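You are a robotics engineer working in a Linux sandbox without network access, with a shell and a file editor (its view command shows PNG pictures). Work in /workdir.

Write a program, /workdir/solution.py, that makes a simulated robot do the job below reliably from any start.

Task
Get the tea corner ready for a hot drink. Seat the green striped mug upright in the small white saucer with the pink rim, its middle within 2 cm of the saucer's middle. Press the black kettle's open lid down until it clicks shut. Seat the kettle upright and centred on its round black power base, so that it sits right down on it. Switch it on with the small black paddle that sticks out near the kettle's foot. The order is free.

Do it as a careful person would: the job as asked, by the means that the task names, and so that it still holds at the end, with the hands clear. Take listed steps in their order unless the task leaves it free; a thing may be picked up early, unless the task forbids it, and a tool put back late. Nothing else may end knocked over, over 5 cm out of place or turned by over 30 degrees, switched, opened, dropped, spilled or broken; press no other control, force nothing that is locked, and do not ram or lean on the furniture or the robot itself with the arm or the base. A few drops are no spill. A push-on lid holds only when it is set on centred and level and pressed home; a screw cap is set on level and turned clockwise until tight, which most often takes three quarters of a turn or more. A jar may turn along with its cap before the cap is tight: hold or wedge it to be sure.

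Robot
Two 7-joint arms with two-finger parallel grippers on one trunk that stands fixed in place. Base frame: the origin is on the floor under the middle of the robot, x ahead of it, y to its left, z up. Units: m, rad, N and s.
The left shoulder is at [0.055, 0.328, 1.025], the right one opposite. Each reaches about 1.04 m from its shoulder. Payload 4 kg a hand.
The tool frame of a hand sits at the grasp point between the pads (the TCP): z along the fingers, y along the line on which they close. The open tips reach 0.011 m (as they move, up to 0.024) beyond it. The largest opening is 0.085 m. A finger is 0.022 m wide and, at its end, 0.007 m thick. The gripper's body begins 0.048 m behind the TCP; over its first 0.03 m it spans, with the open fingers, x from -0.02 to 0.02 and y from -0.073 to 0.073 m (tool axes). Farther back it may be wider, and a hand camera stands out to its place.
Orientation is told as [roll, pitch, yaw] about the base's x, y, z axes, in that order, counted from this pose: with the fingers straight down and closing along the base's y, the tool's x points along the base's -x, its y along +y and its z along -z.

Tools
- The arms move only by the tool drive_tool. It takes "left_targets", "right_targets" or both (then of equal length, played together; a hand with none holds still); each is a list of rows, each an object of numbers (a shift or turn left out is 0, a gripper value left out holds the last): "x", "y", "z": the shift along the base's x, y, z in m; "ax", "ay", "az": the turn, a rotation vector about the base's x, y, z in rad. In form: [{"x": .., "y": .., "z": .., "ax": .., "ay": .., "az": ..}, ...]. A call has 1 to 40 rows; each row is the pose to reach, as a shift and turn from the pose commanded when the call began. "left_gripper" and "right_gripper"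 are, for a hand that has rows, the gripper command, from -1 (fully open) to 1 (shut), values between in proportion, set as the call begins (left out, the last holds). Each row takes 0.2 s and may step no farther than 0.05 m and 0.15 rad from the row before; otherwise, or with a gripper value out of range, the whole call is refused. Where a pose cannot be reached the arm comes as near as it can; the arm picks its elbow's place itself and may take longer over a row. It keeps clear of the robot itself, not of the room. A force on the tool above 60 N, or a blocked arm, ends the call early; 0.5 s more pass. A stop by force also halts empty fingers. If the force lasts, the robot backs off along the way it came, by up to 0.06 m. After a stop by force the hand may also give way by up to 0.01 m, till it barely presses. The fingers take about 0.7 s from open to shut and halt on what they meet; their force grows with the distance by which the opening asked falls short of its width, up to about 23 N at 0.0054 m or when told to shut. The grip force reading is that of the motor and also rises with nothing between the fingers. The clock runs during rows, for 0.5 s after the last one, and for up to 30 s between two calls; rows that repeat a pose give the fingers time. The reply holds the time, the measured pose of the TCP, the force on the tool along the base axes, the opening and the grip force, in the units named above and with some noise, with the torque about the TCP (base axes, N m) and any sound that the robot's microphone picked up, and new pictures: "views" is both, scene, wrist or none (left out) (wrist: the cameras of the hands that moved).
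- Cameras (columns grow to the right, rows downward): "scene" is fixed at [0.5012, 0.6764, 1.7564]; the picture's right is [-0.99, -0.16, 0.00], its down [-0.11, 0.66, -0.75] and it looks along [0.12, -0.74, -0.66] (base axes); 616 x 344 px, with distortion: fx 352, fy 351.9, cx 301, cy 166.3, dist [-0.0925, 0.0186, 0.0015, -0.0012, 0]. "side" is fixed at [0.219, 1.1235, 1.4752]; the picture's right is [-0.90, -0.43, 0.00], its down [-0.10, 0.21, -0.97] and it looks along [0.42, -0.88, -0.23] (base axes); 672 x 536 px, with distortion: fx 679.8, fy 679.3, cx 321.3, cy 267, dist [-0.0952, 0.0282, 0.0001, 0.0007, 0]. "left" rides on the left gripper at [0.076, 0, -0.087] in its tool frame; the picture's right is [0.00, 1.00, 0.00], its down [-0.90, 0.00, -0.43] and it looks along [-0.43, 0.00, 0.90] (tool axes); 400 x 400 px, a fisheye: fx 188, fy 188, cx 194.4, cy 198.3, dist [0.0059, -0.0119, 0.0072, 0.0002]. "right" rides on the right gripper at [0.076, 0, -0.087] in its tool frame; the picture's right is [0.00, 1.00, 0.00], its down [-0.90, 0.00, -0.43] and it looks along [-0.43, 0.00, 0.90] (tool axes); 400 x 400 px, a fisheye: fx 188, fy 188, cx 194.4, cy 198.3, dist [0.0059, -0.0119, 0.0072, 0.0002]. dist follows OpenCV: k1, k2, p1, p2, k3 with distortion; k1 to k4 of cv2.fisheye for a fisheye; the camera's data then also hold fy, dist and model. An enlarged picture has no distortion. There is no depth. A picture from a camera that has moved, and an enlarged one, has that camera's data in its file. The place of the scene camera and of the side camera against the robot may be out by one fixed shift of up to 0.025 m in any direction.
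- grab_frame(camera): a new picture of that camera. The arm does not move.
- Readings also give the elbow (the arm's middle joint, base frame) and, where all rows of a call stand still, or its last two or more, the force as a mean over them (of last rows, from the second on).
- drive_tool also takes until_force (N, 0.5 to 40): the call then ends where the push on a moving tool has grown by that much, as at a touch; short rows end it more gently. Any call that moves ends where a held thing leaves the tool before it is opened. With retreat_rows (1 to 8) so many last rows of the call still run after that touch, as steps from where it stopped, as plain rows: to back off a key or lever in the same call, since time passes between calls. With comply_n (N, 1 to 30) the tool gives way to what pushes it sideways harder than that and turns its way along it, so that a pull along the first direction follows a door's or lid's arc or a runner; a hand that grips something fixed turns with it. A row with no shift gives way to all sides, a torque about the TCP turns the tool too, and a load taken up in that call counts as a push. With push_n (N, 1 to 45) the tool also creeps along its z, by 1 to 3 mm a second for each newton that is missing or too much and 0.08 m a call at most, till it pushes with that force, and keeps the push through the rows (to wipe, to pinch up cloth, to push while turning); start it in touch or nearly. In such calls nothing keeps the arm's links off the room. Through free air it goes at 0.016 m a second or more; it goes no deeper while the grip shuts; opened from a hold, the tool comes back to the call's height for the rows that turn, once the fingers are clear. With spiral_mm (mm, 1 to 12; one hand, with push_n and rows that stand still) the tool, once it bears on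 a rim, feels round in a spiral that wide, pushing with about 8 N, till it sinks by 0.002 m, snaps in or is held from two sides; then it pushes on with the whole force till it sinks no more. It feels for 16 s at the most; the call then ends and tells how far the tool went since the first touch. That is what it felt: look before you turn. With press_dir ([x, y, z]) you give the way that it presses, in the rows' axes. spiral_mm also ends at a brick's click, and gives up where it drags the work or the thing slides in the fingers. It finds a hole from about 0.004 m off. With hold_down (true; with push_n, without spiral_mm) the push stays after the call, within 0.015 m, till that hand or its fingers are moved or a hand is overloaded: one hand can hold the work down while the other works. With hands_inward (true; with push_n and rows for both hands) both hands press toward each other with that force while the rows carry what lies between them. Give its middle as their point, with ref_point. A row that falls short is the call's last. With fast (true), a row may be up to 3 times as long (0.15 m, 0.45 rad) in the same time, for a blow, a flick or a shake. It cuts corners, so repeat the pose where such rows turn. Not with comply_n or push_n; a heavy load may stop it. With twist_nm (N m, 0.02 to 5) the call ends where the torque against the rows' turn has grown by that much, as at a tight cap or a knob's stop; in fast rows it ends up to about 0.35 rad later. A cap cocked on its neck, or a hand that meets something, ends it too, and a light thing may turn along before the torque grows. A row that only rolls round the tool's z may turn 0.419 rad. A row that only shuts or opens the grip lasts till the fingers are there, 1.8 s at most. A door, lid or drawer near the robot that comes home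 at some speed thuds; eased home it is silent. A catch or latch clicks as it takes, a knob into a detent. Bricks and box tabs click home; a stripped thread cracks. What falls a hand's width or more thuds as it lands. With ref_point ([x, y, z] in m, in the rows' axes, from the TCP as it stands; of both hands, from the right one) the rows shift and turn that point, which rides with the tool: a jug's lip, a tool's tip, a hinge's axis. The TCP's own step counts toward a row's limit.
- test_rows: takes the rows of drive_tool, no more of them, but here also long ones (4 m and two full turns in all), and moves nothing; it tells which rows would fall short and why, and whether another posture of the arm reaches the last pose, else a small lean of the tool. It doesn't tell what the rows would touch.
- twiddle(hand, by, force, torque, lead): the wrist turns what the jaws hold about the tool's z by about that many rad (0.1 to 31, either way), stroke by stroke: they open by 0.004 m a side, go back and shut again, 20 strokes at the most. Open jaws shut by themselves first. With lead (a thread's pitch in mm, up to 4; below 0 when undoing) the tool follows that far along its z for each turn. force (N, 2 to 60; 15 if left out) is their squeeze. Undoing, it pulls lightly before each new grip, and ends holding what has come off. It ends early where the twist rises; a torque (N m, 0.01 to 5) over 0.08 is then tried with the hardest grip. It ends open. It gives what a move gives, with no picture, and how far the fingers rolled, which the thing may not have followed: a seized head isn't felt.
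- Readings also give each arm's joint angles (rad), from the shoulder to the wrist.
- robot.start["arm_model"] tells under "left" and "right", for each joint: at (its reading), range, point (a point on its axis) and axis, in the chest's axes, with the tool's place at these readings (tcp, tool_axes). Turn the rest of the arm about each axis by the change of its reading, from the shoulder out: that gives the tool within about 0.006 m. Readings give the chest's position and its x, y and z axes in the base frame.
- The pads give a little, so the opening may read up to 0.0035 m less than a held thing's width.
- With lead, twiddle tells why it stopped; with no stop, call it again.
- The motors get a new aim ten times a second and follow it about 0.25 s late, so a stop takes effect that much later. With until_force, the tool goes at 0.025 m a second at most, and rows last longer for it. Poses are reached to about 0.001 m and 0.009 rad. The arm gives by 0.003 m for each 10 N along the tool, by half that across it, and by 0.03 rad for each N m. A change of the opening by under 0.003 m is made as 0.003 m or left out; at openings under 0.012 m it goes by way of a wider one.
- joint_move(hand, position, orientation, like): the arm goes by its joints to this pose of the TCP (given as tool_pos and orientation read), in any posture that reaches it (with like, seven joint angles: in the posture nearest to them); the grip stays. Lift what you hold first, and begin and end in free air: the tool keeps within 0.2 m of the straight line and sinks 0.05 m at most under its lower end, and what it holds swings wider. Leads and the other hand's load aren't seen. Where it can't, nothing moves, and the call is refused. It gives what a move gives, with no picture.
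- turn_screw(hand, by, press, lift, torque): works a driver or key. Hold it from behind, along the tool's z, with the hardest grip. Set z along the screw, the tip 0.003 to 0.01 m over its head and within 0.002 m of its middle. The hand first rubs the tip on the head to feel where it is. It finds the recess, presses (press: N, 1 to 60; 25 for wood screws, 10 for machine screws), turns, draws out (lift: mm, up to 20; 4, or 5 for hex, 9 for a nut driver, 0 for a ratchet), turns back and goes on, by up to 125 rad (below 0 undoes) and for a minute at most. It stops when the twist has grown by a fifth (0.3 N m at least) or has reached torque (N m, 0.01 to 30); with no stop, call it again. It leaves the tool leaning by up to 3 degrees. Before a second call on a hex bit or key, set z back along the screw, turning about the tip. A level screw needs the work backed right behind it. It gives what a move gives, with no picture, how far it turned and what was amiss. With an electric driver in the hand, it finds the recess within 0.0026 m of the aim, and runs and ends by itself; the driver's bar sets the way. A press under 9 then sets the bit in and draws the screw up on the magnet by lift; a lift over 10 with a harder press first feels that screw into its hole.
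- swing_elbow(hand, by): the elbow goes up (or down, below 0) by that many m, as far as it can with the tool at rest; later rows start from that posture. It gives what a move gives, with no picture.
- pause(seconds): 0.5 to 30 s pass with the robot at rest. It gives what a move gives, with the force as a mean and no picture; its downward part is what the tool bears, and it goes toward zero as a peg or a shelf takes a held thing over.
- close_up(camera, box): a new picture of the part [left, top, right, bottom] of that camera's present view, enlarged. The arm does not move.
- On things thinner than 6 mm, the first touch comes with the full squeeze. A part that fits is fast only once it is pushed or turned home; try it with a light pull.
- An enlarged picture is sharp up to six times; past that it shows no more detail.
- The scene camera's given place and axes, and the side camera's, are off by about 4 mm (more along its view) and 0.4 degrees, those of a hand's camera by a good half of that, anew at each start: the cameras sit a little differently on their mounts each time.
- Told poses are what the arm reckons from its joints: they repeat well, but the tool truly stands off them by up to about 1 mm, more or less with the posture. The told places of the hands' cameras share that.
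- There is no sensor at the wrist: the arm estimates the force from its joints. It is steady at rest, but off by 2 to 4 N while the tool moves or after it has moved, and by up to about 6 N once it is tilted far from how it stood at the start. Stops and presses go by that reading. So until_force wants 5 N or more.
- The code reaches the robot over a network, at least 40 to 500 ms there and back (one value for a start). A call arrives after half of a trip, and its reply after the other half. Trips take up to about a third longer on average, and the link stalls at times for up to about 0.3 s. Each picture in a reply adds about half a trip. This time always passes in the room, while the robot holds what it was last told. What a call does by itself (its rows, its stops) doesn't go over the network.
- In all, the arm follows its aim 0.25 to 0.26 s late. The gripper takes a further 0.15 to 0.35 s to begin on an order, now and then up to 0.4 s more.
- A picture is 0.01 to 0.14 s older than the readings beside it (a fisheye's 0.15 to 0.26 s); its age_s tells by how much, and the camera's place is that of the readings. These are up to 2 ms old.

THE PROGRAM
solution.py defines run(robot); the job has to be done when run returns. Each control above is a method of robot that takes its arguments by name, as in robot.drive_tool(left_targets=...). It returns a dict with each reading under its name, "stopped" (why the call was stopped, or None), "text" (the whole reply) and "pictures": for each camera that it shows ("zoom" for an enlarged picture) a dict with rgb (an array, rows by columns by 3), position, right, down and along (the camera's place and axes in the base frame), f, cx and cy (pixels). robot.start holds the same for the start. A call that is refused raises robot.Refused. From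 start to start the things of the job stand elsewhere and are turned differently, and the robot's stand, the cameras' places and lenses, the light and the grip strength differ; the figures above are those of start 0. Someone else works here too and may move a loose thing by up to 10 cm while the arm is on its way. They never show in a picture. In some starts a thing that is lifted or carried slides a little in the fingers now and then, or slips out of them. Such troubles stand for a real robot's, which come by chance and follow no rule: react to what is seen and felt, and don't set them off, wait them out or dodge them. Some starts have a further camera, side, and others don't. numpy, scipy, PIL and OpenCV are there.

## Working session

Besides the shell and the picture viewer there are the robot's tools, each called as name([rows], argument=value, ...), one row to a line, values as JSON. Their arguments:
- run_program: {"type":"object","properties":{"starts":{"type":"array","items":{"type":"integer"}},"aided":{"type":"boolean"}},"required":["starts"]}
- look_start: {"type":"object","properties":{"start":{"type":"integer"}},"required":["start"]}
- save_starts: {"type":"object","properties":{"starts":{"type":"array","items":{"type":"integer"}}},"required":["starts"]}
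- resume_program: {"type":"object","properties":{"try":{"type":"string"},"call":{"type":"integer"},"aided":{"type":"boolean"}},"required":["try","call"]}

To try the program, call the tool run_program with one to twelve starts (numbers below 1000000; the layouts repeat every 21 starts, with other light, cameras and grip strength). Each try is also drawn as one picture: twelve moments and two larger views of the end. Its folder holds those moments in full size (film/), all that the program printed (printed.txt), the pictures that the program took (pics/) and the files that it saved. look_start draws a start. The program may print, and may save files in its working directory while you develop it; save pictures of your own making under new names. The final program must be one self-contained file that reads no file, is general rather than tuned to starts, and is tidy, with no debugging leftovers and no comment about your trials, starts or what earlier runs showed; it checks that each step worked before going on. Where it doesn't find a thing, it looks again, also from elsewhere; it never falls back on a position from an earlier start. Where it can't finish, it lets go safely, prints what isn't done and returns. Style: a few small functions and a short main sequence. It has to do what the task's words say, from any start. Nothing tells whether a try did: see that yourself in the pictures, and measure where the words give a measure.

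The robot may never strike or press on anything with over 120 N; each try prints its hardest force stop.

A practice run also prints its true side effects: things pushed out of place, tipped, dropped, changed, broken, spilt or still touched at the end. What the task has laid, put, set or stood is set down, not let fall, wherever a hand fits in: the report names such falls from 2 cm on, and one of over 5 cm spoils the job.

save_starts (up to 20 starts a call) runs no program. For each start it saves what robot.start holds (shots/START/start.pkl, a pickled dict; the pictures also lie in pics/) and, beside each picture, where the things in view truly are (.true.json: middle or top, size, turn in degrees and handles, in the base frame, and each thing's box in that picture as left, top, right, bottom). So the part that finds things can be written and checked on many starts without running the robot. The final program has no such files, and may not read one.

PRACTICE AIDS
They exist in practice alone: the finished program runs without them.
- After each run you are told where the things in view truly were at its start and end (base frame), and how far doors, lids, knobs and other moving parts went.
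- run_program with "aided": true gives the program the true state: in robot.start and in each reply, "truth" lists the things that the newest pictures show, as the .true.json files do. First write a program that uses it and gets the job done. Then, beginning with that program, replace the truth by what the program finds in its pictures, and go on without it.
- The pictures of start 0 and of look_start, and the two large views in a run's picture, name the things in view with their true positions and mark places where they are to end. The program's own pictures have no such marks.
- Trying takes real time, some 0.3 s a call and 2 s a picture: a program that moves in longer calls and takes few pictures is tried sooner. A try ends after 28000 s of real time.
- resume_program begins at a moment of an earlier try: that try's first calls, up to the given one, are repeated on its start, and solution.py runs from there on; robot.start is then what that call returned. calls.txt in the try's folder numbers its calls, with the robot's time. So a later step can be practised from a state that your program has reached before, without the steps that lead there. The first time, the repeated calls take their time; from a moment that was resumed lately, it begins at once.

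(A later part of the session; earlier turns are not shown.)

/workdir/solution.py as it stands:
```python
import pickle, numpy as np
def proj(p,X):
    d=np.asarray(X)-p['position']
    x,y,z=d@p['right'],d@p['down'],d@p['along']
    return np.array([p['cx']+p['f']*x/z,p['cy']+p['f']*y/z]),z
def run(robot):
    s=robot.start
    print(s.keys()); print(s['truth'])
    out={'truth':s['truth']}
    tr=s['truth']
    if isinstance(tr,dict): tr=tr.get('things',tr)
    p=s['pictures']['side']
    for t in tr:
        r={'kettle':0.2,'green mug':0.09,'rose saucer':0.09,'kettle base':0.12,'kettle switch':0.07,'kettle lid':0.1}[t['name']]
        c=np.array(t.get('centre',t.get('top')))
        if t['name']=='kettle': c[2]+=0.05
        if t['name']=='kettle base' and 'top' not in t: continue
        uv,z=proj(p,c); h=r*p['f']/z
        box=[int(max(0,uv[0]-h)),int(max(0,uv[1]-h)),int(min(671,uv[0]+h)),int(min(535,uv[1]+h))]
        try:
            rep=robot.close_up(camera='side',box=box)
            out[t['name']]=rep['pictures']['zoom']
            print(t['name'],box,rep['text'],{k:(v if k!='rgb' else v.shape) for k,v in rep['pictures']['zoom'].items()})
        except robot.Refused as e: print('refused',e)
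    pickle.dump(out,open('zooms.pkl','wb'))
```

View /workdir/v/a.png

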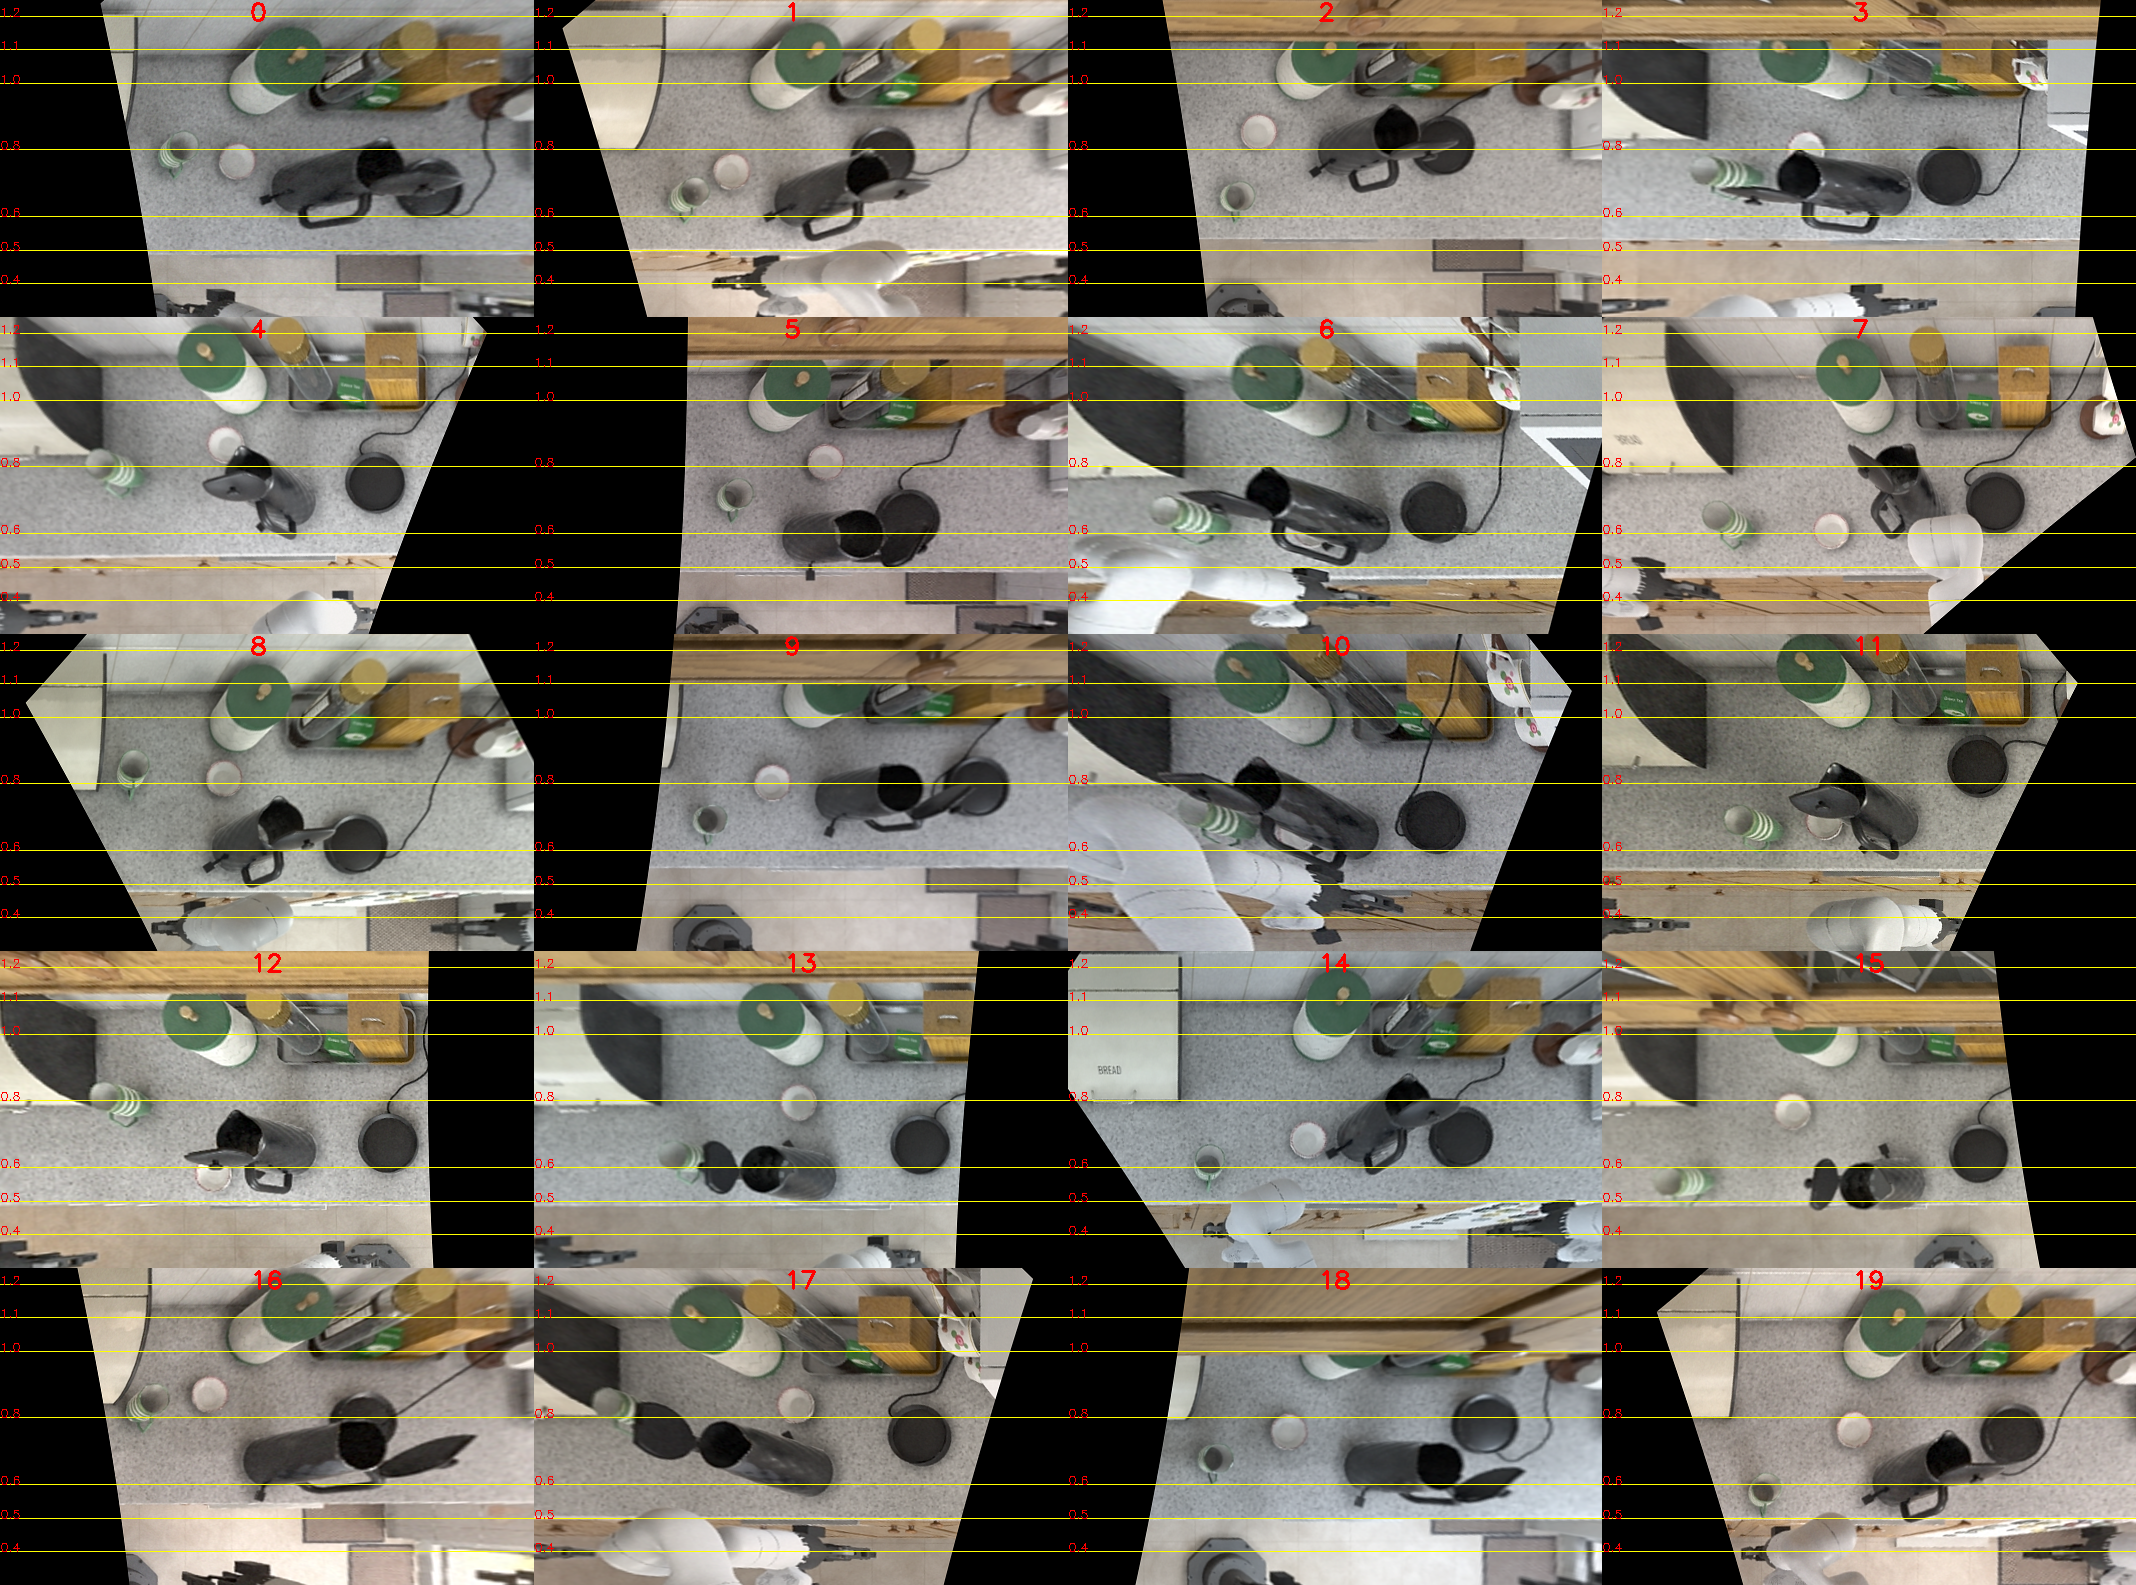

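```bash
cd /workdir; cat > mot0.py <<'E'
import pickle, numpy as np
from scipy.spatial.transform import Rotation as Rot
R0=np.diag([-1.,1,-1]); Z=np.array([0,0,1.])
def unit(a): return np.array([np.cos(a),np.sin(a),0.])
def facing(az,tilt):
    z=unit(az)*np.cos(tilt)-Z*np.sin(tilt); x=unit(az)*np.sin(tilt)+Z*np.cos(tilt)
    return np.c_[x,np.cross(z,x),z]
class Hand:
    def __init__(s,robot,side):
        s.robot=robot; s.side=side; s.model=robot.start.get('arm_model',{}).get(side); s.read(robot.start)
    def read(s,r):
        s.r=r; g=lambda k:np.array(r[f'{s.side}_{k}'])
        s.pos=g('tool_pos'); s.rot=Rot.from_euler('xyz',g('orientation')).as_matrix()@R0
        s.force=g('ft_force'); s.torque=g('ft_torque'); s.gap=float(g('finger_gap')); s.q=g('joint angles')
        return r
    def rows(s,poses,step=.04,turn=.12):
        out=[]; p,R=s.pos,s.rot
        for P,Q in poses:
            Q=R if Q is None else Q
            w=Rot.from_matrix(Q@R.T).as_rotvec()
            n=int(max(1,np.ceil(np.linalg.norm(P-p)/step),np.ceil(np.linalg.norm(w)/turn)))
            for t in np.arange(1,n+1)/n:
                d=p+(P-p)*t-s.pos; v=Rot.from_matrix(Rot.from_rotvec(w*t).as_matrix()@R@s.rot.T).as_rotvec()
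                out.append(dict(zip(('x','y','z','ax','ay','az'),map(float,(*d,*v)))))
            p,R=P,Q
        return out
    def go(s,poses,grip=None,step=.04,turn=.12,**kw):
        kw[s.side+'_targets']=s.rows(poses,step,turn)
        if grip is not None: kw[s.side+'_gripper']=grip
        return s.read(s.robot.drive_tool(**kw))
    def grip(s,g,n=5,**kw):
        return s.read(s.robot.drive_tool(**{s.side+'_targets':[{'x':0.}]*n,s.side+'_gripper':g},**kw))
    def jump(s,P,R,like=None):
        kw={} if like is None else {'like':[float(a) for a in like]}
        return s.read(s.robot.joint_move(hand=s.side,position=P.tolist(),orientation=Rot.from_matrix(R@R0).as_euler('xyz').tolist(),**kw))
    def log(s,tag):
        r=s.r; t={x['name']:x for x in r.get('truth',[])}
        ex=''
        if 'kettle' in t: ex+=f" K{t['kettle']['centre']} yaw {t['kettle']['yaw']} tilt {t['kettle']['tilt']} ft {t['kettle']['foot_top_z']}"
        if 'kettle lid' in t: ex+=f" lid {t['kettle lid']['now']}"
        if 'kettle switch' in t: ex+=f" sw {t['kettle switch']['now']}"
        other=[l for l in r['text'].split('\n') if not l.startswith(('left_','right_','chest','t:'))]
        print(tag,'t',r['t'],s.pos,'F',s.force,'T',s.torque,'gap',s.gap,'q',s.q.round(2),r['stopped'],other,ex)
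def kettle_truth(r):
    t={x['name']:x for x in r['truth']}['kettle']
    yaw=np.radians(t['yaw']); c=np.array(t['centre']); c[2]=t['foot_top_z'][0]
    return c-.0285*unit(yaw),yaw
E
cat mot0.py > solution.py; cat >> solution.py <<'E'
def run(robot):
    h=Hand(robot,'right')
    c,yaw=kettle_truth(robot.start); u=unit(yaw)
    K=lambda a,z:c+a*u+z*Z
    R=facing(yaw+np.pi,np.radians(35))
    h.jump(np.array([.42,-.25,1.3]),facing(0.3,np.radians(50))); h.log('jump')
    h.go([(K(.2,.3),R)],grip=1,views='both'); h.log('pre')
    print(h.r['text']); print(h.r.keys())
    # lid
    def lid(a,along=.0715,off=.03):
        a=np.radians(a)
        return K(.0585-along*np.cos(a)+off*np.sin(a),.209+along*np.sin(a)+off*np.cos(a))-.024*R[:,2]
    h.go([(lid(82,off=.04),R)],grip=1,views='both'); h.log('lid82')
    for a in (65,45,25,12):
        h.go([(lid(a),R)],step=.01,until_force=15,views='both'); h.log(f'lid{a}')
    h.go([(h.pos+.03*Z,R)],step=.01,views='scene'); h.log('up')
    h.go([(lid(12),R),(lid(12)-.035*Z,R)],step=.005,until_force=25,views='both'); h.log('press')
    h.go([(h.pos+.05*Z,R)],step=.02,views='both'); h.log('up')
    h.go([(K(.19,.27),R)],grip=-.3,views='both'); h.log('back')
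    for name,tilt,a,z in (('corner35',35,.108,.172),('flat10',10,.110,.15),('corner55',55,.095,.178)):
        R=facing(yaw+np.pi,np.radians(tilt))
        G=K(a,z)
        h.go([(G-.07*R[:,2],R)],grip=-.3); h.log(name+' pre')
        h.go([(G,R)],step=.015,until_force=12,views='both'); h.log('at')
        h.grip(1,7); h.read(robot.pause(seconds=.5)); h.log('shut')
        for i in range(3):
            h.go([(h.pos+.01*Z,None)],step=.004,views='scene'); h.log('lift')
        h.read(robot.pause(seconds=3)); h.log('hold')
        h.grip(1,2,views='both'); h.log('hold')
        robot.grab_frame(camera='side')
        h.go([(G,R)],step=.004,views='scene'); h.log('down')
        h.grip(-.3,6,views='scene'); h.log('open')
        c,yaw=kettle_truth(h.r); u=unit(yaw)
        h.go([(G-.07*R[:,2],R)]); h.log('out')
E
```

```text
(no output)
```

run_program(starts=[0], aided=true)

```text
start 0: the program ran to its end; ended at 104 s after 50 calls; force stops 0; side effects: none; picture: runs/004_start0/film.png
truly, at the start (base frame, m): green mug middle [0.757, 0.305, 0.993], turned 180.0 degrees; rose saucer middle [0.761, 0.11, 0.955], turned 78.0 degrees; kettle lid middle [0.634, -0.06, 1.209], turned to 81.9 degrees (shut 0.0, open 82.0); kettle middle [0.657, -0.063, 1.047], turned 170.0 degrees; kettle base top [0.682, -0.449, 0.962], turned 103.0 degrees; kettle switch middle [0.648, 0.033, 0.967], turned to -0.0 degrees (shut 0.0, open 14.0); kettle base middle [0.682, -0.449, 0.956], turned 173.0 degrees
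truly, at the end (base frame, m): green mug middle [0.757, 0.305, 0.993], turned 180.0 degrees; rose saucer middle [0.761, 0.11, 0.955], turned 78.0 degrees; kettle lid middle [0.665, -0.062, 1.154], turned to -0.0 degrees (shut 0.0, open 82.0); kettle middle [0.64, -0.057, 1.047], turned 169.0 degrees; kettle base top [0.682, -0.449, 0.962], turned 103.0 degrees; kettle switch middle [0.634, 0.039, 0.967], turned to 0.0 degrees (shut 0.0, open 14.0); pull-out table middle [0.756, -0.03, 0.902], slid to 0.0 (shut 0.0, open 0.34)
truly, parts that move: kettle lid turns from 0 (shut) to 82 (open) degrees: 81.9 at the start, -0 to 81.9 on the way, -0 at the end; kettle switch turns from 0 (shut) to 14 (open) degrees: -0 at the start, -0 to -0 on the way, 0 at the end; pull-out table slides from 0 (shut) to 340 (open) mm: 0 at the start, 0 to 0 on the way, 0 at the end; odds drawer slides from 0 (shut) to 350 (open) mm: 0 at the start, 0 to 0 on the way, 0 at the end
 -0.058, 1.047] yaw 169.0 tilt 0 ft [0.945, 1.15] lid -0.0 sw 0.0
shut t 86.9 [ 0.5797 -0.0451  1.1233] F [ 0.8 -1.6  0.3] T [ 0.06  0.36 -0.08] gap 0.0204 q [-1.87 -1.18 -0.92  1.29 -1.33  1.66  0.04] None []  K[0.645, -0.058, 1.047] yaw 169.0 tilt 0 ft [0.945, 1.15] lid -0.0 sw 0.0
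lift t 88.2 [ 0.5805 -0.045   1.1295] F [ 3.  -0.5 -9.3] T [ 0.05  0.56 -0.06] gap 0.0204 q [-1.88 -1.16 -0.93  1.26 -1.32  1.67  0.04] None ["right joints allow a turn about the tool's z of: [2.967, -3.84]"]  K[0.643, -0.057, 1.051] yaw 169.0 tilt 2 ft [0.944, 1.158] lid -0.0 sw 0.0
lift t 89.6 [ 0.5805 -0.045   1.1405] F [ 2.3  0.  -9.1] T [ 0.06  0.48 -0.07] gap 0.0204 q [-1.88 -1.14 -0.93  1.23 -1.31  1.68  0.02] None ["right joints allow a turn about the tool's z of: [2.967, -3.84]"]  K[0.637, -0.056, 1.058] yaw 169.0 tilt 6 ft [0.944, 1.171] lid -0.0 sw 0.0
lift t 91.0 [ 0.5802 -0.0453  1.1529] F [ 2.8 -0.5 -9.6] T [-0.09  0.6  -0.17] gap 0.0204 q [-1.89 -1.12 -0.92  1.2  -1.3   1.69  0.01] None ["right joints allow a turn about the tool's z of: [2.967, -3.142]"]  K[0.628, -0.054, 1.065] yaw 169.0 tilt 12 ft [0.944, 1.187] lid -0.0 sw -0.0
hold t 94.7 [ 0.5801 -0.045   1.1528] F [ 2.5 -0.4 -8.9] T [-0.13  0.57 -0.18] gap 0.0204 q [-1.89 -1.12 -0.92  1.2  -1.3   1.69  0.01] None []  K[0.628, -0.054, 1.065] yaw 169.0 tilt 12 ft [0.944, 1.187] lid -0.0 sw 0.0
hold t 95.8 [ 0.5801 -0.045   1.1528] F [ 2.3 -0.5 -8.9] T [-0.09  0.53 -0.19] gap 0.0204 q [-1.89 -1.12 -0.92  1.2  -1.3   1.69  0.01] None ["right joints allow a turn about the tool's z of: [2.967, -3.142]"]  K[0.628, -0.054, 1.065] yaw 169.0 tilt 12 ft [0.944, 1.187] lid -0.0 sw 0.0
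down t 98.4 [ 0.5778 -0.0456  1.1269] F [-1.7  1.1 -0.1] T [-0.22  0.1  -0.16] gap 0.0204 q [-1.86 -1.18 -0.91  1.3  -1.34  1.66  0.05] None ["right joints allow a turn about the tool's z of: [2.967, -3.84]"]  K[0.642, -0.057, 1.049] yaw 169.0 tilt 1 ft [0.945, 1.154] lid -0.0 sw 0.0
open t 102.4 [ 0.5774 -0.0457  1.1262] F [2.3 0.6 1.2] T [-0.28  0.38 -0.12] gap 0.0552 q [-1.86 -1.18 -0.91  1.31 -1.34  1.66  0.06] None ["right joints allow a turn about the tool's z of: [2.967, -3.84]"]  K[0.64, -0.057, 1.047] yaw 169.0 tilt 0 ft [0.945, 1.15] lid -0.0 sw 0.0
out t 103.5 [ 0.5416 -0.0373  1.1774] F [ 1.7 -0.8 -1.2] T [-0.12  0.24  0.01] gap 0.0552 q [-1.82 -1.09 -0.87  1.19 -1.25  1.75 -0.01] None ["right joints allow a turn about the tool's z of: [2.967, -3.84]"]  K[0.64, -0.057, 1.047] yaw 169.0 tilt 0 ft [0.945, 1.15] lid -0.0 sw 0.0
```

```bash
cd /workdir; sed -e "s/\[\"right joints allow[^\"]*\"\]//" -e 's/q \[[^]]*\]//' runs/004_start0/printed.txt | cut -c1-260; ls runs/004_start0/pics | grep png | tr '\n' ' '
```

```text
jump t 7.8 [ 0.4194 -0.2499  1.2999] F [ 1.1 -0.4  0.4] T [-0.1   0.26 -0.09] gap 0.0852  None []  K[0.657, -0.063, 1.047] yaw 170.0 tilt 0 ft [0.945, 1.15] lid 81.9 sw -0.0
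pre t 10.9 [ 0.489 -0.033  1.245] F [ 1.8  0.2 -0.7] T [-0.13  0.19 -0.13] gap 0.0  None   K[0.657, -0.063, 1.047] yaw 170.0 tilt 0 ft [0.945, 1.15] lid 81.9 sw -0.0
t: 10.9
left_tool_pos: [0.374, 0.3352, 1.1296]
left_orientation: [0.002, -0.002, -0.002]
left_ft_force: [0.4, 0.7, 0.6]
left_ft_torque: [-0.03, 0.04, 0.01]
left_finger_gap: 0.0852
left_grasp_force: 0.1
left_joint angles: [-1.892, -0.344, -1.367, 1.567, -0.339, 1.639, -2.627]
left_elbow: [0.0972, 0.1859, 1.4191]
right_tool_pos: [0.489, -0.033, 1.245]
right_orientation: [-0.005, 0.967, 2.957]
right_ft_force: [1.8, 0.2, -0.7]
right_ft_torque: [-0.13, 0.19, -0.13]
right_finger_gap: 0.0
right_grasp_force: 17.3
right_joint angles: [-1.553, -1.192, -0.639, 1.442, -1.192, 1.515, 0.052]
right_elbow: [0.0469, 0.0619, 1.1771]
right joints allow a turn about the tool's z of: [3.142, -0.698]
chest position: [-0.0001, -0.0, 1.0246]
chest axes: [[1.0, 0.0, 0.0], [0.0, 1.0, 0.0], [0.0, 0.0, 1.0]]
dict_keys(['stopped', 'text', 't', 'left_tool_pos', 'left_orientation', 'left_ft_force', 'left_ft_torque', 'left_finger_gap', 'left_grasp_force', 'left_joint angles', 'left_elbow', 'right_tool_pos', 'right_orientation', 'right_ft_force', 'right_ft_torque', 'ri
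lid82 t 12.3 [ 0.5789 -0.0496  1.2448] F [ 0.5 -1.   0.8] T [-0.09  0.27  0.08] gap 0.0  None   K[0.657, -0.063, 1.047] yaw 170.0 tilt 0 ft [0.945, 1.15] lid 81.9 sw -0.0
lid65 t 14.4 [ 0.6112 -0.0549  1.2449] F [ 0.9 -0.7  0.5] T [0.   0.21 0.08] gap 0.0  None   K[0.657, -0.063, 1.047] yaw 170.0 tilt 0 ft [0.945, 1.15] lid 3.0 sw 0.0
lid45 t 16.3 [ 0.6365 -0.0598  1.2391] F [ 0.8 -1.1  0.6] T [-0.08  0.07 -0.05] gap 0.0  None   K[0.657, -0.063, 1.047] yaw 170.0 tilt 0 ft [0.945, 1.15] lid 3.0 sw 0.0
lid25 t 18.4 [ 0.6589 -0.0627  1.2252] F [ 0.4 -1.1  0.6] T [0.02 0.21 0.06] gap 0.0  None   K[0.657, -0.063, 1.047] yaw 170.0 tilt 0 ft [0.945, 1.15] lid 3.0 sw 0.0
lid12 t 19.9 [ 0.6715 -0.0658  1.2127] F [1.7 0.1 0.6] T [-0.11  0.31 -0.13] gap 0.0  None   K[0.657, -0.063, 1.047] yaw 170.0 tilt 0 ft [0.945, 1.15] lid 3.0 sw 0.0
up t 21.6 [ 0.6712 -0.0662  1.2421] F [ 1.  -0.6  0.5] T [-0.06  0.13  0.02] gap 0.0  None   K[0.657, -0.063, 1.047] yaw 170.0 tilt 0 ft [0.945, 1.15] lid 3.0 sw 0.0
press t 25.1 [ 0.6657 -0.0634  1.1895] F [-7.   0.6 16.7] T [-0.09  0.17  0.12] gap 0.0  None ["right joints allow a turn about the tool's z of: [3.142, -2.967]", 'heard: click']  K[0.657, -0.063, 1.048] yaw 170.0 tilt 0 ft [0.945, 1.15] lid -0.0 sw 0.0
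up t 26.5 [ 0.6706 -0.065   1.2273] F [2.2 1.2 0.4] T [-0.19  0.38 -0.33] gap 0.0  None   K[0.657, -0.063, 1.047] yaw 170.0 tilt 0 ft [0.945, 1.15] lid -0.0 sw 0.0
back t 28.5 [ 0.4978 -0.0347  1.2143] F [ 2.1 -0.9  0.4] T [ 0.03  0.32 -0.02] gap 0.0556  None   K[0.657, -0.063, 1.047] yaw 170.0 tilt 0 ft [0.945, 1.15] lid -0.0 sw 0.0
corner35 pre t 29.7 [ 0.5226 -0.04    1.1575] F [ 2.5 -0.5  0.5] T [-0.14  0.44  0.06] gap 0.0556  None   K[0.657, -0.063, 1.047] yaw 170.0 tilt 0 ft [0.945, 1.15] lid -0.0 sw 0.0
at t 33.2 [ 0.579  -0.0493  1.1165] F [ 1.4 -2.2  0.1] T [-0.1   0.2   0.08] gap 0.0556  None   K[0.657, -0.063, 1.047] yaw 170.0 tilt 0 ft [0.945, 1.15] lid -0.0 sw 0.0
shut t 37.2 [ 0.5791 -0.0492  1.1175] F [ 3.2 -3.9  1. ] T [-0.2   0.34  0.13] gap 0.0204  None []  K[0.657, -0.062, 1.047] yaw 170.0 tilt 0 ft [0.945, 1.15] lid -0.0 sw 0.0
lift t 38.5 [ 0.5798 -0.0486  1.1242] F [ 1.8 -1.  -8.7] T [-0.25  0.4   0.  ] gap 0.0204  None   K[0.655, -0.062, 1.051] yaw 170.0 tilt 2 ft [0.945, 1.158] lid -0.0 sw 0.0
lift t 39.8 [ 0.5802 -0.0485  1.1351] F [ 2.9 -0.6 -8.6] T [-0.15  0.66  0.01] gap 0.0204  None   K[0.65, -0.061, 1.057] yaw 170.0 tilt 6 ft [0.945, 1.17] lid -0.0 sw 0.0
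lift t 41.2 [ 0.5801 -0.0483  1.145 ] F [ 2.7 -0.6 -9.6] T [-0.1   0.4   0.02] gap 0.0204  None   K[0.645, -0.059, 1.062] yaw 170.0 tilt 9 ft [0.944, 1.18] lid -0.0 sw 0.0
hold t 44.9 [ 0.5798 -0.0485  1.1449] F [ 1.9 -0.2 -8.3] T [-0.07  0.32  0.05] gap 0.0204  None []  K[0.645, -0.06, 1.062] yaw 170.0 tilt 9 ft [0.944, 1.18] lid -0.0 sw -0.0
hold t 46.0 [ 0.5798 -0.0485  1.1449] F [ 2.   0.  -8.1] T [-0.09  0.38 -0.01] gap 0.0204  None   K[0.645, -0.06, 1.062] yaw 170.0 tilt 9 ft [0.944, 1.18] lid -0.0 sw -0.0
down t 48.4 [ 0.5766 -0.0487  1.1226] F [-2.   1.1 -0.6] T [-0.23  0.16 -0.02] gap 0.0204  None   K[0.652, -0.061, 1.05] yaw 170.0 tilt 1 ft [0.945, 1.155] lid -0.0 sw 0.0
open t 51.4 [ 0.5766 -0.0487  1.1223] F [2.2 0.9 0. ] T [-0.15  0.27 -0.22] gap 0.0552  None   K[0.65, -0.06, 1.047] yaw 170.0 tilt 0 ft [0.945, 1.15] lid -0.0 sw 0.0
out t 52.5 [ 0.523  -0.0403  1.154 ] F [ 1.1 -1.7  0.3] T [-0.09  0.35 -0.02] gap 0.0552  None   K[0.65, -0.06, 1.047] yaw 170.0 tilt 0 ft [0.945, 1.15] lid -0.0 sw 0.0
flat10 pre t 54.0 [ 0.5022 -0.0331  1.1072] F [2.1 0.4 0.1] T [-0.29  0.26 -0.22] gap 0.0552  None   K[0.65, -0.06, 1.047] yaw 170.0 tilt 0 ft [0.945, 1.15] lid -0.0 sw 0.0
at t 57.5 [ 0.5701 -0.046   1.0949] F [1.6 0.7 1.1] T [-0.25  0.35 -0.22] gap 0.0552  None   K[0.65, -0.06, 1.047] yaw 170.0 tilt 0 ft [0.945, 1.15] lid -0.0 sw 0.0
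shut t 61.4 [ 0.5697 -0.0463  1.0951] F [1.9 0.6 1.2] T [-0.44  0.39 -0.1 ] gap 0.0204  None []  K[0.65, -0.06, 1.047] yaw 170.0 tilt 0 ft [0.945, 1.15] lid -0.0 sw 0.0
lift t 62.7 [ 0.571  -0.0467  1.103 ] F [ 2.6  0.3 -7.6] T [-0.37  0.48 -0.27] gap 0.0204  None   K[0.65, -0.06, 1.052] yaw 170.0 tilt 3 ft [0.945, 1.159] lid -0.0 sw 0.0
lift t 64.1 [ 0.5703 -0.0461  1.1139] F [ 2.8  0.3 -7.6] T [-0.2   0.57 -0.02] gap 0.0204  None   K[0.646, -0.059, 1.057] yaw 170.0 tilt 6 ft [0.945, 1.17] lid -0.0 sw 0.0
lift t 65.4 [ 0.5704 -0.0465  1.1242] F [ 2.7 -0.5 -7.4] T [-0.15  0.77 -0.1 ] gap 0.0204  None   K[0.642, -0.059, 1.063] yaw 170.0 tilt 10 ft [0.944, 1.181] lid -0.0 sw 0.0
hold t 69.2 [ 0.57   -0.0463  1.1239] F [ 1.8 -0.2 -6.2] T [-0.16  0.66 -0.11] gap 0.0204  None []  K[0.642, -0.058, 1.062] yaw 170.0 tilt 10 ft [0.944, 1.181] lid -0.0 sw -0.0
hold t 70.2 [ 0.57   -0.0463  1.1239] F [ 2.  -0.3 -6.1] T [-0.18  0.63 -0.11] gap 0.0204  None   K[0.642, -0.058, 1.062] yaw 170.0 tilt 10 ft [0.944, 1.181] lid -0.0 sw -0.0
down t 72.9 [ 0.567  -0.0439  1.099 ] F [-0.8  2.   0.4] T [-0.18  0.41 -0.27] gap 0.0204  None   K[0.646, -0.058, 1.049] yaw 169.0 tilt 1 ft [0.945, 1.154] lid -0.0 sw 0.0
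open t 75.9 [ 0.5665 -0.0435  1.0987] F [2.  0.5 0.5] T [-0.27  0.28 -0.18] gap 0.0552  None   K[0.645, -0.058, 1.047] yaw 169.0 tilt 0 ft [0.945, 1.15] lid -0.0 sw 0.0
out t 77.2 [ 0.5046 -0.0363  1.1046] F [2.1 1.7 2.1] T [-0.18  0.45 -0.29] gap 0.0552  None   K[0.645, -0.058, 1.047] yaw 169.0 tilt 0 ft [0.945, 1.15] lid -0.0 sw 0.0
corner55 pre t 79.3 [ 0.5403 -0.0377  1.1805] F [ 1.   0.2 -1. ] T [-0.17  0.08 -0.01] gap 0.0552  None   K[0.645, -0.058, 1.047] yaw 169.0 tilt 0 ft [0.945, 1.15] lid -0.0 sw 0.0
at t 82.7 [ 0.5802 -0.0454  1.1229] F [1.9 0.5 0.3] T [-0.2   0.29 -0.01] gap 0.0552  None   K[0.645, -0.058, 1.047] yaw 169.0 tilt 0 ft [0.945, 1.15] lid -0.0 sw 0.0
shut t 86.9 [ 0.5797 -0.0451  1.1233] F [ 0.8 -1.6  0.3] T [ 0.06  0.36 -0.08] gap 0.0204  None []  K[0.645, -0.058, 1.047] yaw 169.0 tilt 0 ft [0.945, 1.15] lid -0.0 sw 0.0
lift t 88.2 [ 0.5805 -0.045   1.1295] F [ 3.  -0.5 -9.3] T [ 0.05  0.56 -0.06] gap 0.0204  None   K[0.643, -0.057, 1.051] yaw 169.0 tilt 2 ft [0.944, 1.158] lid -0.0 sw 0.0
lift t 89.6 [ 0.5805 -0.045   1.1405] F [ 2.3  0.  -9.1] T [ 0.06  0.48 -0.07] gap 0.0204  None   K[0.637, -0.056, 1.058] yaw 169.0 tilt 6 ft [0.944, 1.171] lid -0.0 sw 0.0
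lift t 91.0 [ 0.5802 -0.0453  1.1529] F [ 2.8 -0.5 -9.6] T [-0.09  0.6  -0.17] gap 0.0204  None   K[0.628, -0.054, 1.065] yaw 169.0 tilt 12 ft [0.944, 1.187] lid -0.0 sw -0.0
hold t 94.7 [ 0.5801 -0.045   1.1528] F [ 2.5 -0.4 -8.9] T [-0.13  0.57 -0.18] gap 0.0204  None []  K[0.628, -0.054, 1.065] yaw 169.0 tilt 12 ft [0.944, 1.187] lid -0.0 sw 0.0
hold t 95.8 [ 0.5801 -0.045   1.1528] F [ 2.3 -0.5 -8.9] T [-0.09  0.53 -0.19] gap 0.0204  None   K[0.628, -0.054, 1.065] yaw 169.0 tilt 12 ft [0.944, 1.187] lid -0.0 sw 0.0
down t 98.4 [ 0.5778 -0.0456  1.1269] F [-1.7  1.1 -0.1] T [-0.22  0.1  -0.16] gap 0.0204  None   K[0.642, -0.057, 1.049] yaw 169.0 tilt 1 ft [0.945, 1.154] lid -0.0 sw 0.0
open t 102.4 [ 0.5774 -0.0457  1.1262] F [2.3 0.6 1.2] T [-0.28  0.38 -0.12] gap 0.0552  None   K[0.64, -0.057, 1.047] yaw 169.0 tilt 0 ft [0.945, 1.15] lid -0.0 sw 0.0
out t 103.5 [ 0.5416 -0.0373  1.1774] F [ 1.7 -0.8 -1.2] T [-0.12  0.24  0.01] gap 0.0552  None   K[0.64, -0.057, 1.047] yaw 169.0 tilt 0 ft [0.945, 1.15] lid -0.0 sw 0.0
000_left.png 000_right.png 000_scene.png 000_side.png 003_right.png 003_scene.png 004_right.png 004_scene.png 005_right.png 005_scene.png 006_right.png 006_scene.png 007_right.png 007_scene.png 008_right.png 008_scene.png 009_scene.png 010_right.png 010_scene.png 011_right.png 011_scene.png 012_right.png 012_scene.png 014_right.png 014_scene.png 017_scene.png 018_scene.png 019_scene.png 021_right.png 021_scene.png 022_side.png 023_scene.png 024_scene.png 027_right.png 027_scene.png 030_scene.png 031_scene.png 032_scene.png 034_right.png 034_scene.png 035_side.png 036_scene.png 037_scene.png 040_right.png 040_scene.png 043_scene.png 044_scene.png 045_scene.png 047_right.png 047_scene.png 048_side.png 049_scene.png 050_scene.png 
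```

View /workdir/runs/004_start0/film.png

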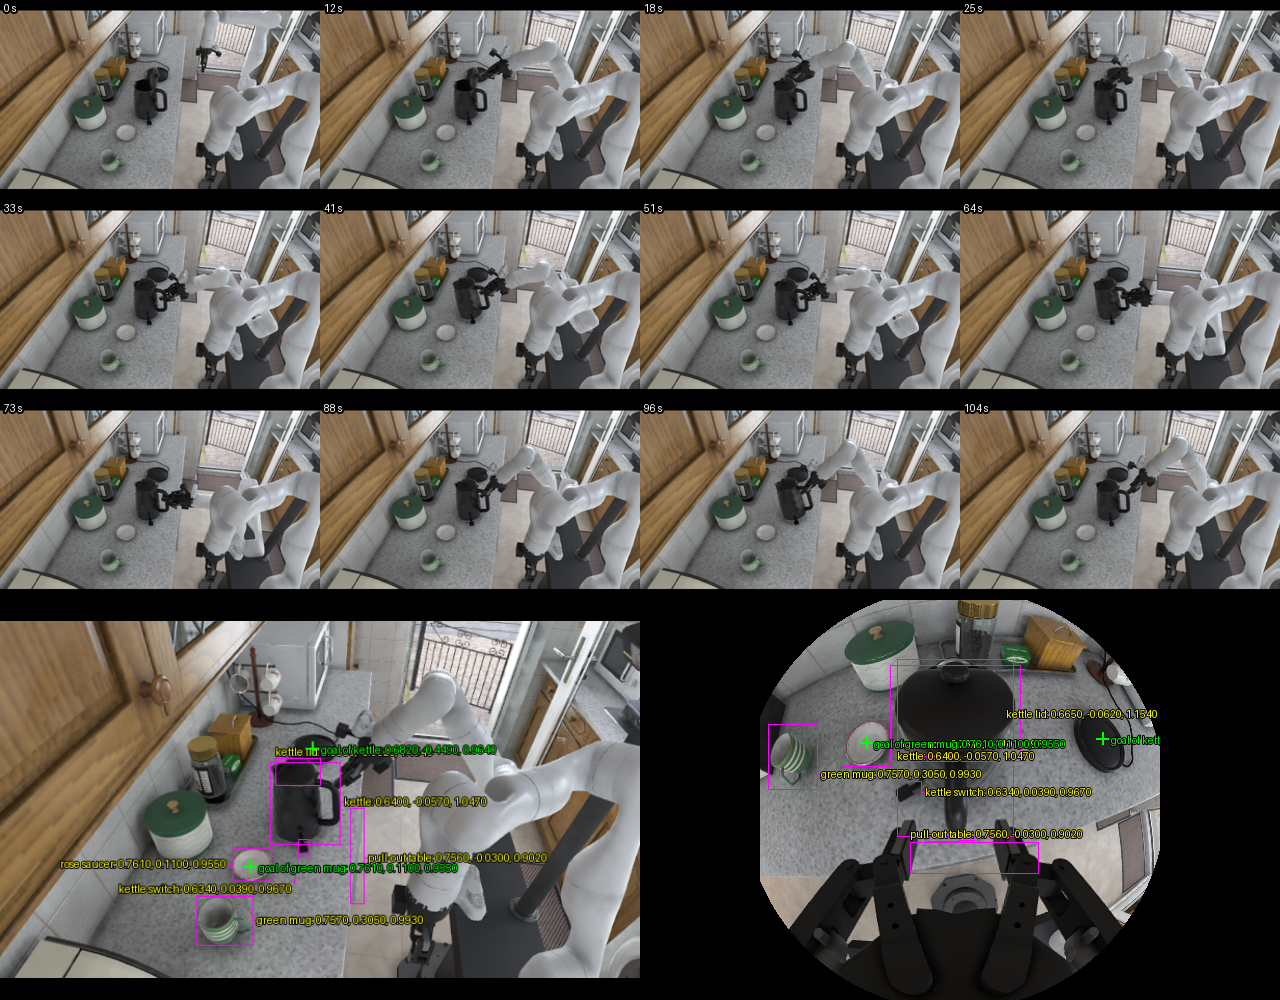

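```bash
cd /workdir; python3 - <<'E'
s=open('mot0.py').read()
s=s.replace("other=[l for l in r['text'].split('\\n') if not l.startswith(('left_','right_','chest','t:'))]","other=[l for l in r['text'].split('\\n') if not l.startswith(('left_','right_','chest','t:','right joints','left joints'))]")
s+='''
def flip(h):
    ax=np.array(h.model['axis'][6])*-np.sign(h.q[6])
    h.go([(h.pos,Rot.from_rotvec(ax*a).as_matrix()@h.rot) for a in (1.57,3.1)],turn=.4)
def wedge(yaw,side,phi,tilt,dev):
    az=yaw-side*(np.pi/2+dev)
    return facing(az,tilt)@Rot.from_rotvec([0,0,-side*(np.pi/2-phi)]).as_matrix()
def gcmd(g): return 1-2*g/.085
'''
open('mot0.py','w').write(s)
E
cat mot0.py > solution.py; cat >> solution.py <<'E'
def run(robot):
    h=Hand(robot,'right')
    c,yaw=kettle_truth(robot.start); u=unit(yaw)
    K=lambda a,z:c+a*u+z*Z
    flip(h); h.log('flip')
    first=True
    for name,phi,tilt,dev,g in (('a',40,10,0,.058),('b',35,15,15,.066),('c',45,15,15,0.0)):
        R=wedge(yaw,1,*np.radians([phi,tilt,dev]))
        print(R)
        G=K(.119,.12)
        if first: h.go([(G-.1*R[:,2]+.08*Z,R)],grip=-1); first=False
        h.go([(G-.06*R[:,2],R)],grip=-1,views='both'); h.log(name+' pre')
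        h.go([(G,R)],step=.015,until_force=12,views='both'); h.log('at')
        h.grip(gcmd(g),7,views='both'); h.log('shut')
        for i in range(3):
            h.go([(h.pos+.013*Z,None)],step=.004,views='scene'); h.log('lift')
        h.read(robot.pause(seconds=3)); h.log('hold')
        h.grip(gcmd(g),2,views='both'); h.log('hold')
        robot.close_up(camera='side',box=[280,200,520,440])
        h.go([(G,None)],step=.004,views='scene'); h.log('down')
        h.grip(-1,6,views='scene'); h.log('open')
        c,yaw=kettle_truth(h.r); u=unit(yaw)
        h.go([(G-.07*R[:,2],R)]); h.log('out')
E
```

```text
(no output)
```

run_program(starts=[0], aided=true)

```text
start 0: the program ran to its end; ended at 88 s after 38 calls; force stops 0; side effects: none; picture: runs/005_start0/film.png
truly, at the start (base frame, m): green mug middle [0.757, 0.305, 0.993], turned 180.0 degrees; rose saucer middle [0.761, 0.11, 0.955], turned 78.0 degrees; kettle lid middle [0.634, -0.06, 1.209], turned to 81.9 degrees (shut 0.0, open 82.0); kettle middle [0.657, -0.063, 1.047], turned 170.0 degrees; kettle base top [0.682, -0.449, 0.962], turned 103.0 degrees; kettle switch middle [0.648, 0.033, 0.967], turned to -0.0 degrees (shut 0.0, open 14.0); kettle base middle [0.682, -0.449, 0.956], turned 173.0 degrees
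truly, at the end (base frame, m): green mug middle [0.757, 0.305, 0.993], turned 180.0 degrees; rose saucer middle [0.761, 0.11, 0.955], turned 78.0 degrees; kettle lid middle [0.621, -0.072, 1.209], turned to 82.0 degrees (shut 0.0, open 82.0); kettle middle [0.642, -0.081, 1.047], turned 153.0 degrees; kettle base top [0.682, -0.449, 0.962], turned 103.0 degrees; kettle switch middle [0.662, 0.013, 0.967], turned to 0.0 degrees (shut 0.0, open 14.0); pull-out table middle [0.756, -0.03, 0.902], slid to 0.0 (shut 0.0, open 0.34); kettle base middle [0.682, -0.449, 0.956], turned 173.0 degrees; odds drawer middle [0.688, 0.13, 0.755], slid to 0.0 (shut 0.0, open 0.35)
truly, parts that move: kettle lid turns from 0 (shut) to 82 (open) degrees: 81.9 at the start, 81.8 to 82 on the way, 82 at the end; kettle switch turns from 0 (shut) to 14 (open) degrees: -0 at the start, -0 to -0 on the way, 0 at the end; pull-out table slides from 0 (shut) to 340 (open) mm: 0 at the start, 0 to 0 on the way, 0 at the end; odds drawer slides from 0 (shut) to 350 (open) mm: 0 at the start, 0 to 0 on the way, 0 at the end; egg cup drawer slides from 0 (shut) to 350 (open) mm: 0 at the start, 0 to 0 on the way, 0 at the end
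69270551  0.52608091]
 [ 0.53860532 -0.23163059  0.81009356]
 [ 0.6830127   0.6830127  -0.25881905]]
c pre t 65.1 [ 0.5306 -0.0921  1.081 ] F [ 1.2 -0.2  0.6] T [-0.15  0.1  -0.01] gap 0.0852 q [ 2.13 -0.96  1.58  2.26  0.21 -0.19  1.6 ] None []  K[0.647, -0.071, 1.047] yaw 162.0 tilt 0 ft [0.945, 1.15] lid 81.8 sw 0.0
at t 68.3 [ 0.5621 -0.0429  1.0645] F [ 1.2 -1.4  0.7] T [-0.07  0.24  0.06] gap 0.0852 q [ 2.34 -0.95  1.72  2.18  0.2  -0.28  1.6 ] None []  K[0.647, -0.071, 1.047] yaw 162.0 tilt 0 ft [0.945, 1.15] lid 81.8 sw 0.0
shut t 71.2 [ 0.5604 -0.0424  1.064 ] F [-2.  -1.7  1.6] T [0.26 1.13 0.11] gap 0.0508 q [ 2.34 -0.96  1.71  2.17  0.19 -0.26  1.59] None []  K[0.644, -0.069, 1.049] yaw 161.0 tilt 2 ft [0.942, 1.156] lid 82.0 sw 0.0
lift t 72.8 [ 0.5618 -0.0438  1.0762] F [  1.5   0.  -12.2] T [0.33 1.57 0.01] gap 0.05 q [ 2.32 -0.92  1.69  2.16  0.18 -0.25  1.58] None []  K[0.642, -0.079, 1.063] yaw 155.0 tilt 5 ft [0.951, 1.175] lid 82.0 sw -0.0
lift t 74.3 [ 0.5617 -0.0437  1.0896] F [  1.3  -0.7 -13.4] T [0.37 1.56 0.11] gap 0.05 q [ 2.31 -0.9   1.67  2.15  0.18 -0.22  1.56] None []  K[0.643, -0.077, 1.078] yaw 156.0 tilt 5 ft [0.965, 1.191] lid 82.0 sw 0.0
lift t 75.9 [ 0.5614 -0.0436  1.1026] F [  1.4   0.2 -13.7] T [0.39 1.42 0.08] gap 0.05 q [ 2.29 -0.87  1.64  2.14  0.17 -0.19  1.55] None []  K[0.642, -0.077, 1.091] yaw 156.0 tilt 5 ft [0.977, 1.204] lid 82.0 sw 0.0
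hold t 79.6 [ 0.5616 -0.0431  1.1027] F [  1.3   0.2 -13.9] T [0.48 1.4  0.07] gap 0.05 q [ 2.3  -0.87  1.64  2.13  0.17 -0.19  1.55] None []  K[0.643, -0.077, 1.091] yaw 156.0 tilt 5 ft [0.978, 1.204] lid 82.0 sw -0.0
hold t 80.7 [ 0.5616 -0.0431  1.1027] F [  1.4   0.1 -13.8] T [0.46 1.42 0.11] gap 0.05 q [ 2.3  -0.87  1.64  2.13  0.17 -0.19  1.55] None []  K[0.643, -0.077, 1.091] yaw 156.0 tilt 5 ft [0.978, 1.204] lid 82.0 sw -0.0
down t 84.3 [ 0.5621 -0.0431  1.065 ] F [  1.7   0.6 -13. ] T [0.41 1.53 0.05] gap 0.05 q [ 2.34 -0.96  1.7   2.18  0.12 -0.28  1.68] None []  K[0.643, -0.077, 1.053] yaw 156.0 tilt 5 ft [0.94, 1.167] lid 81.9 sw -0.0
open t 86.9 [ 0.5619 -0.0426  1.0662] F [2.3 1.  0.8] T [-0.34  0.26  0.01] gap 0.0852 q [ 2.34 -0.95  1.71  2.18  0.17 -0.28  1.63] None []  K[0.642, -0.081, 1.047] yaw 153.0 tilt 0 ft [0.945, 1.15] lid 82.0 sw 0.0
out t 88.0 [ 0.5249 -0.0999  1.0828] F [ 2.8 -1.4 -0.1] T [-0.08  0.24  0.31] gap 0.0852 q [ 2.09 -0.95  1.56  2.27  0.2  -0.17  1.61] None []  K[0.642, -0.081, 1.047] yaw 153.0 tilt 0 ft [0.945, 1.15] lid 82.0 sw 0.0
```

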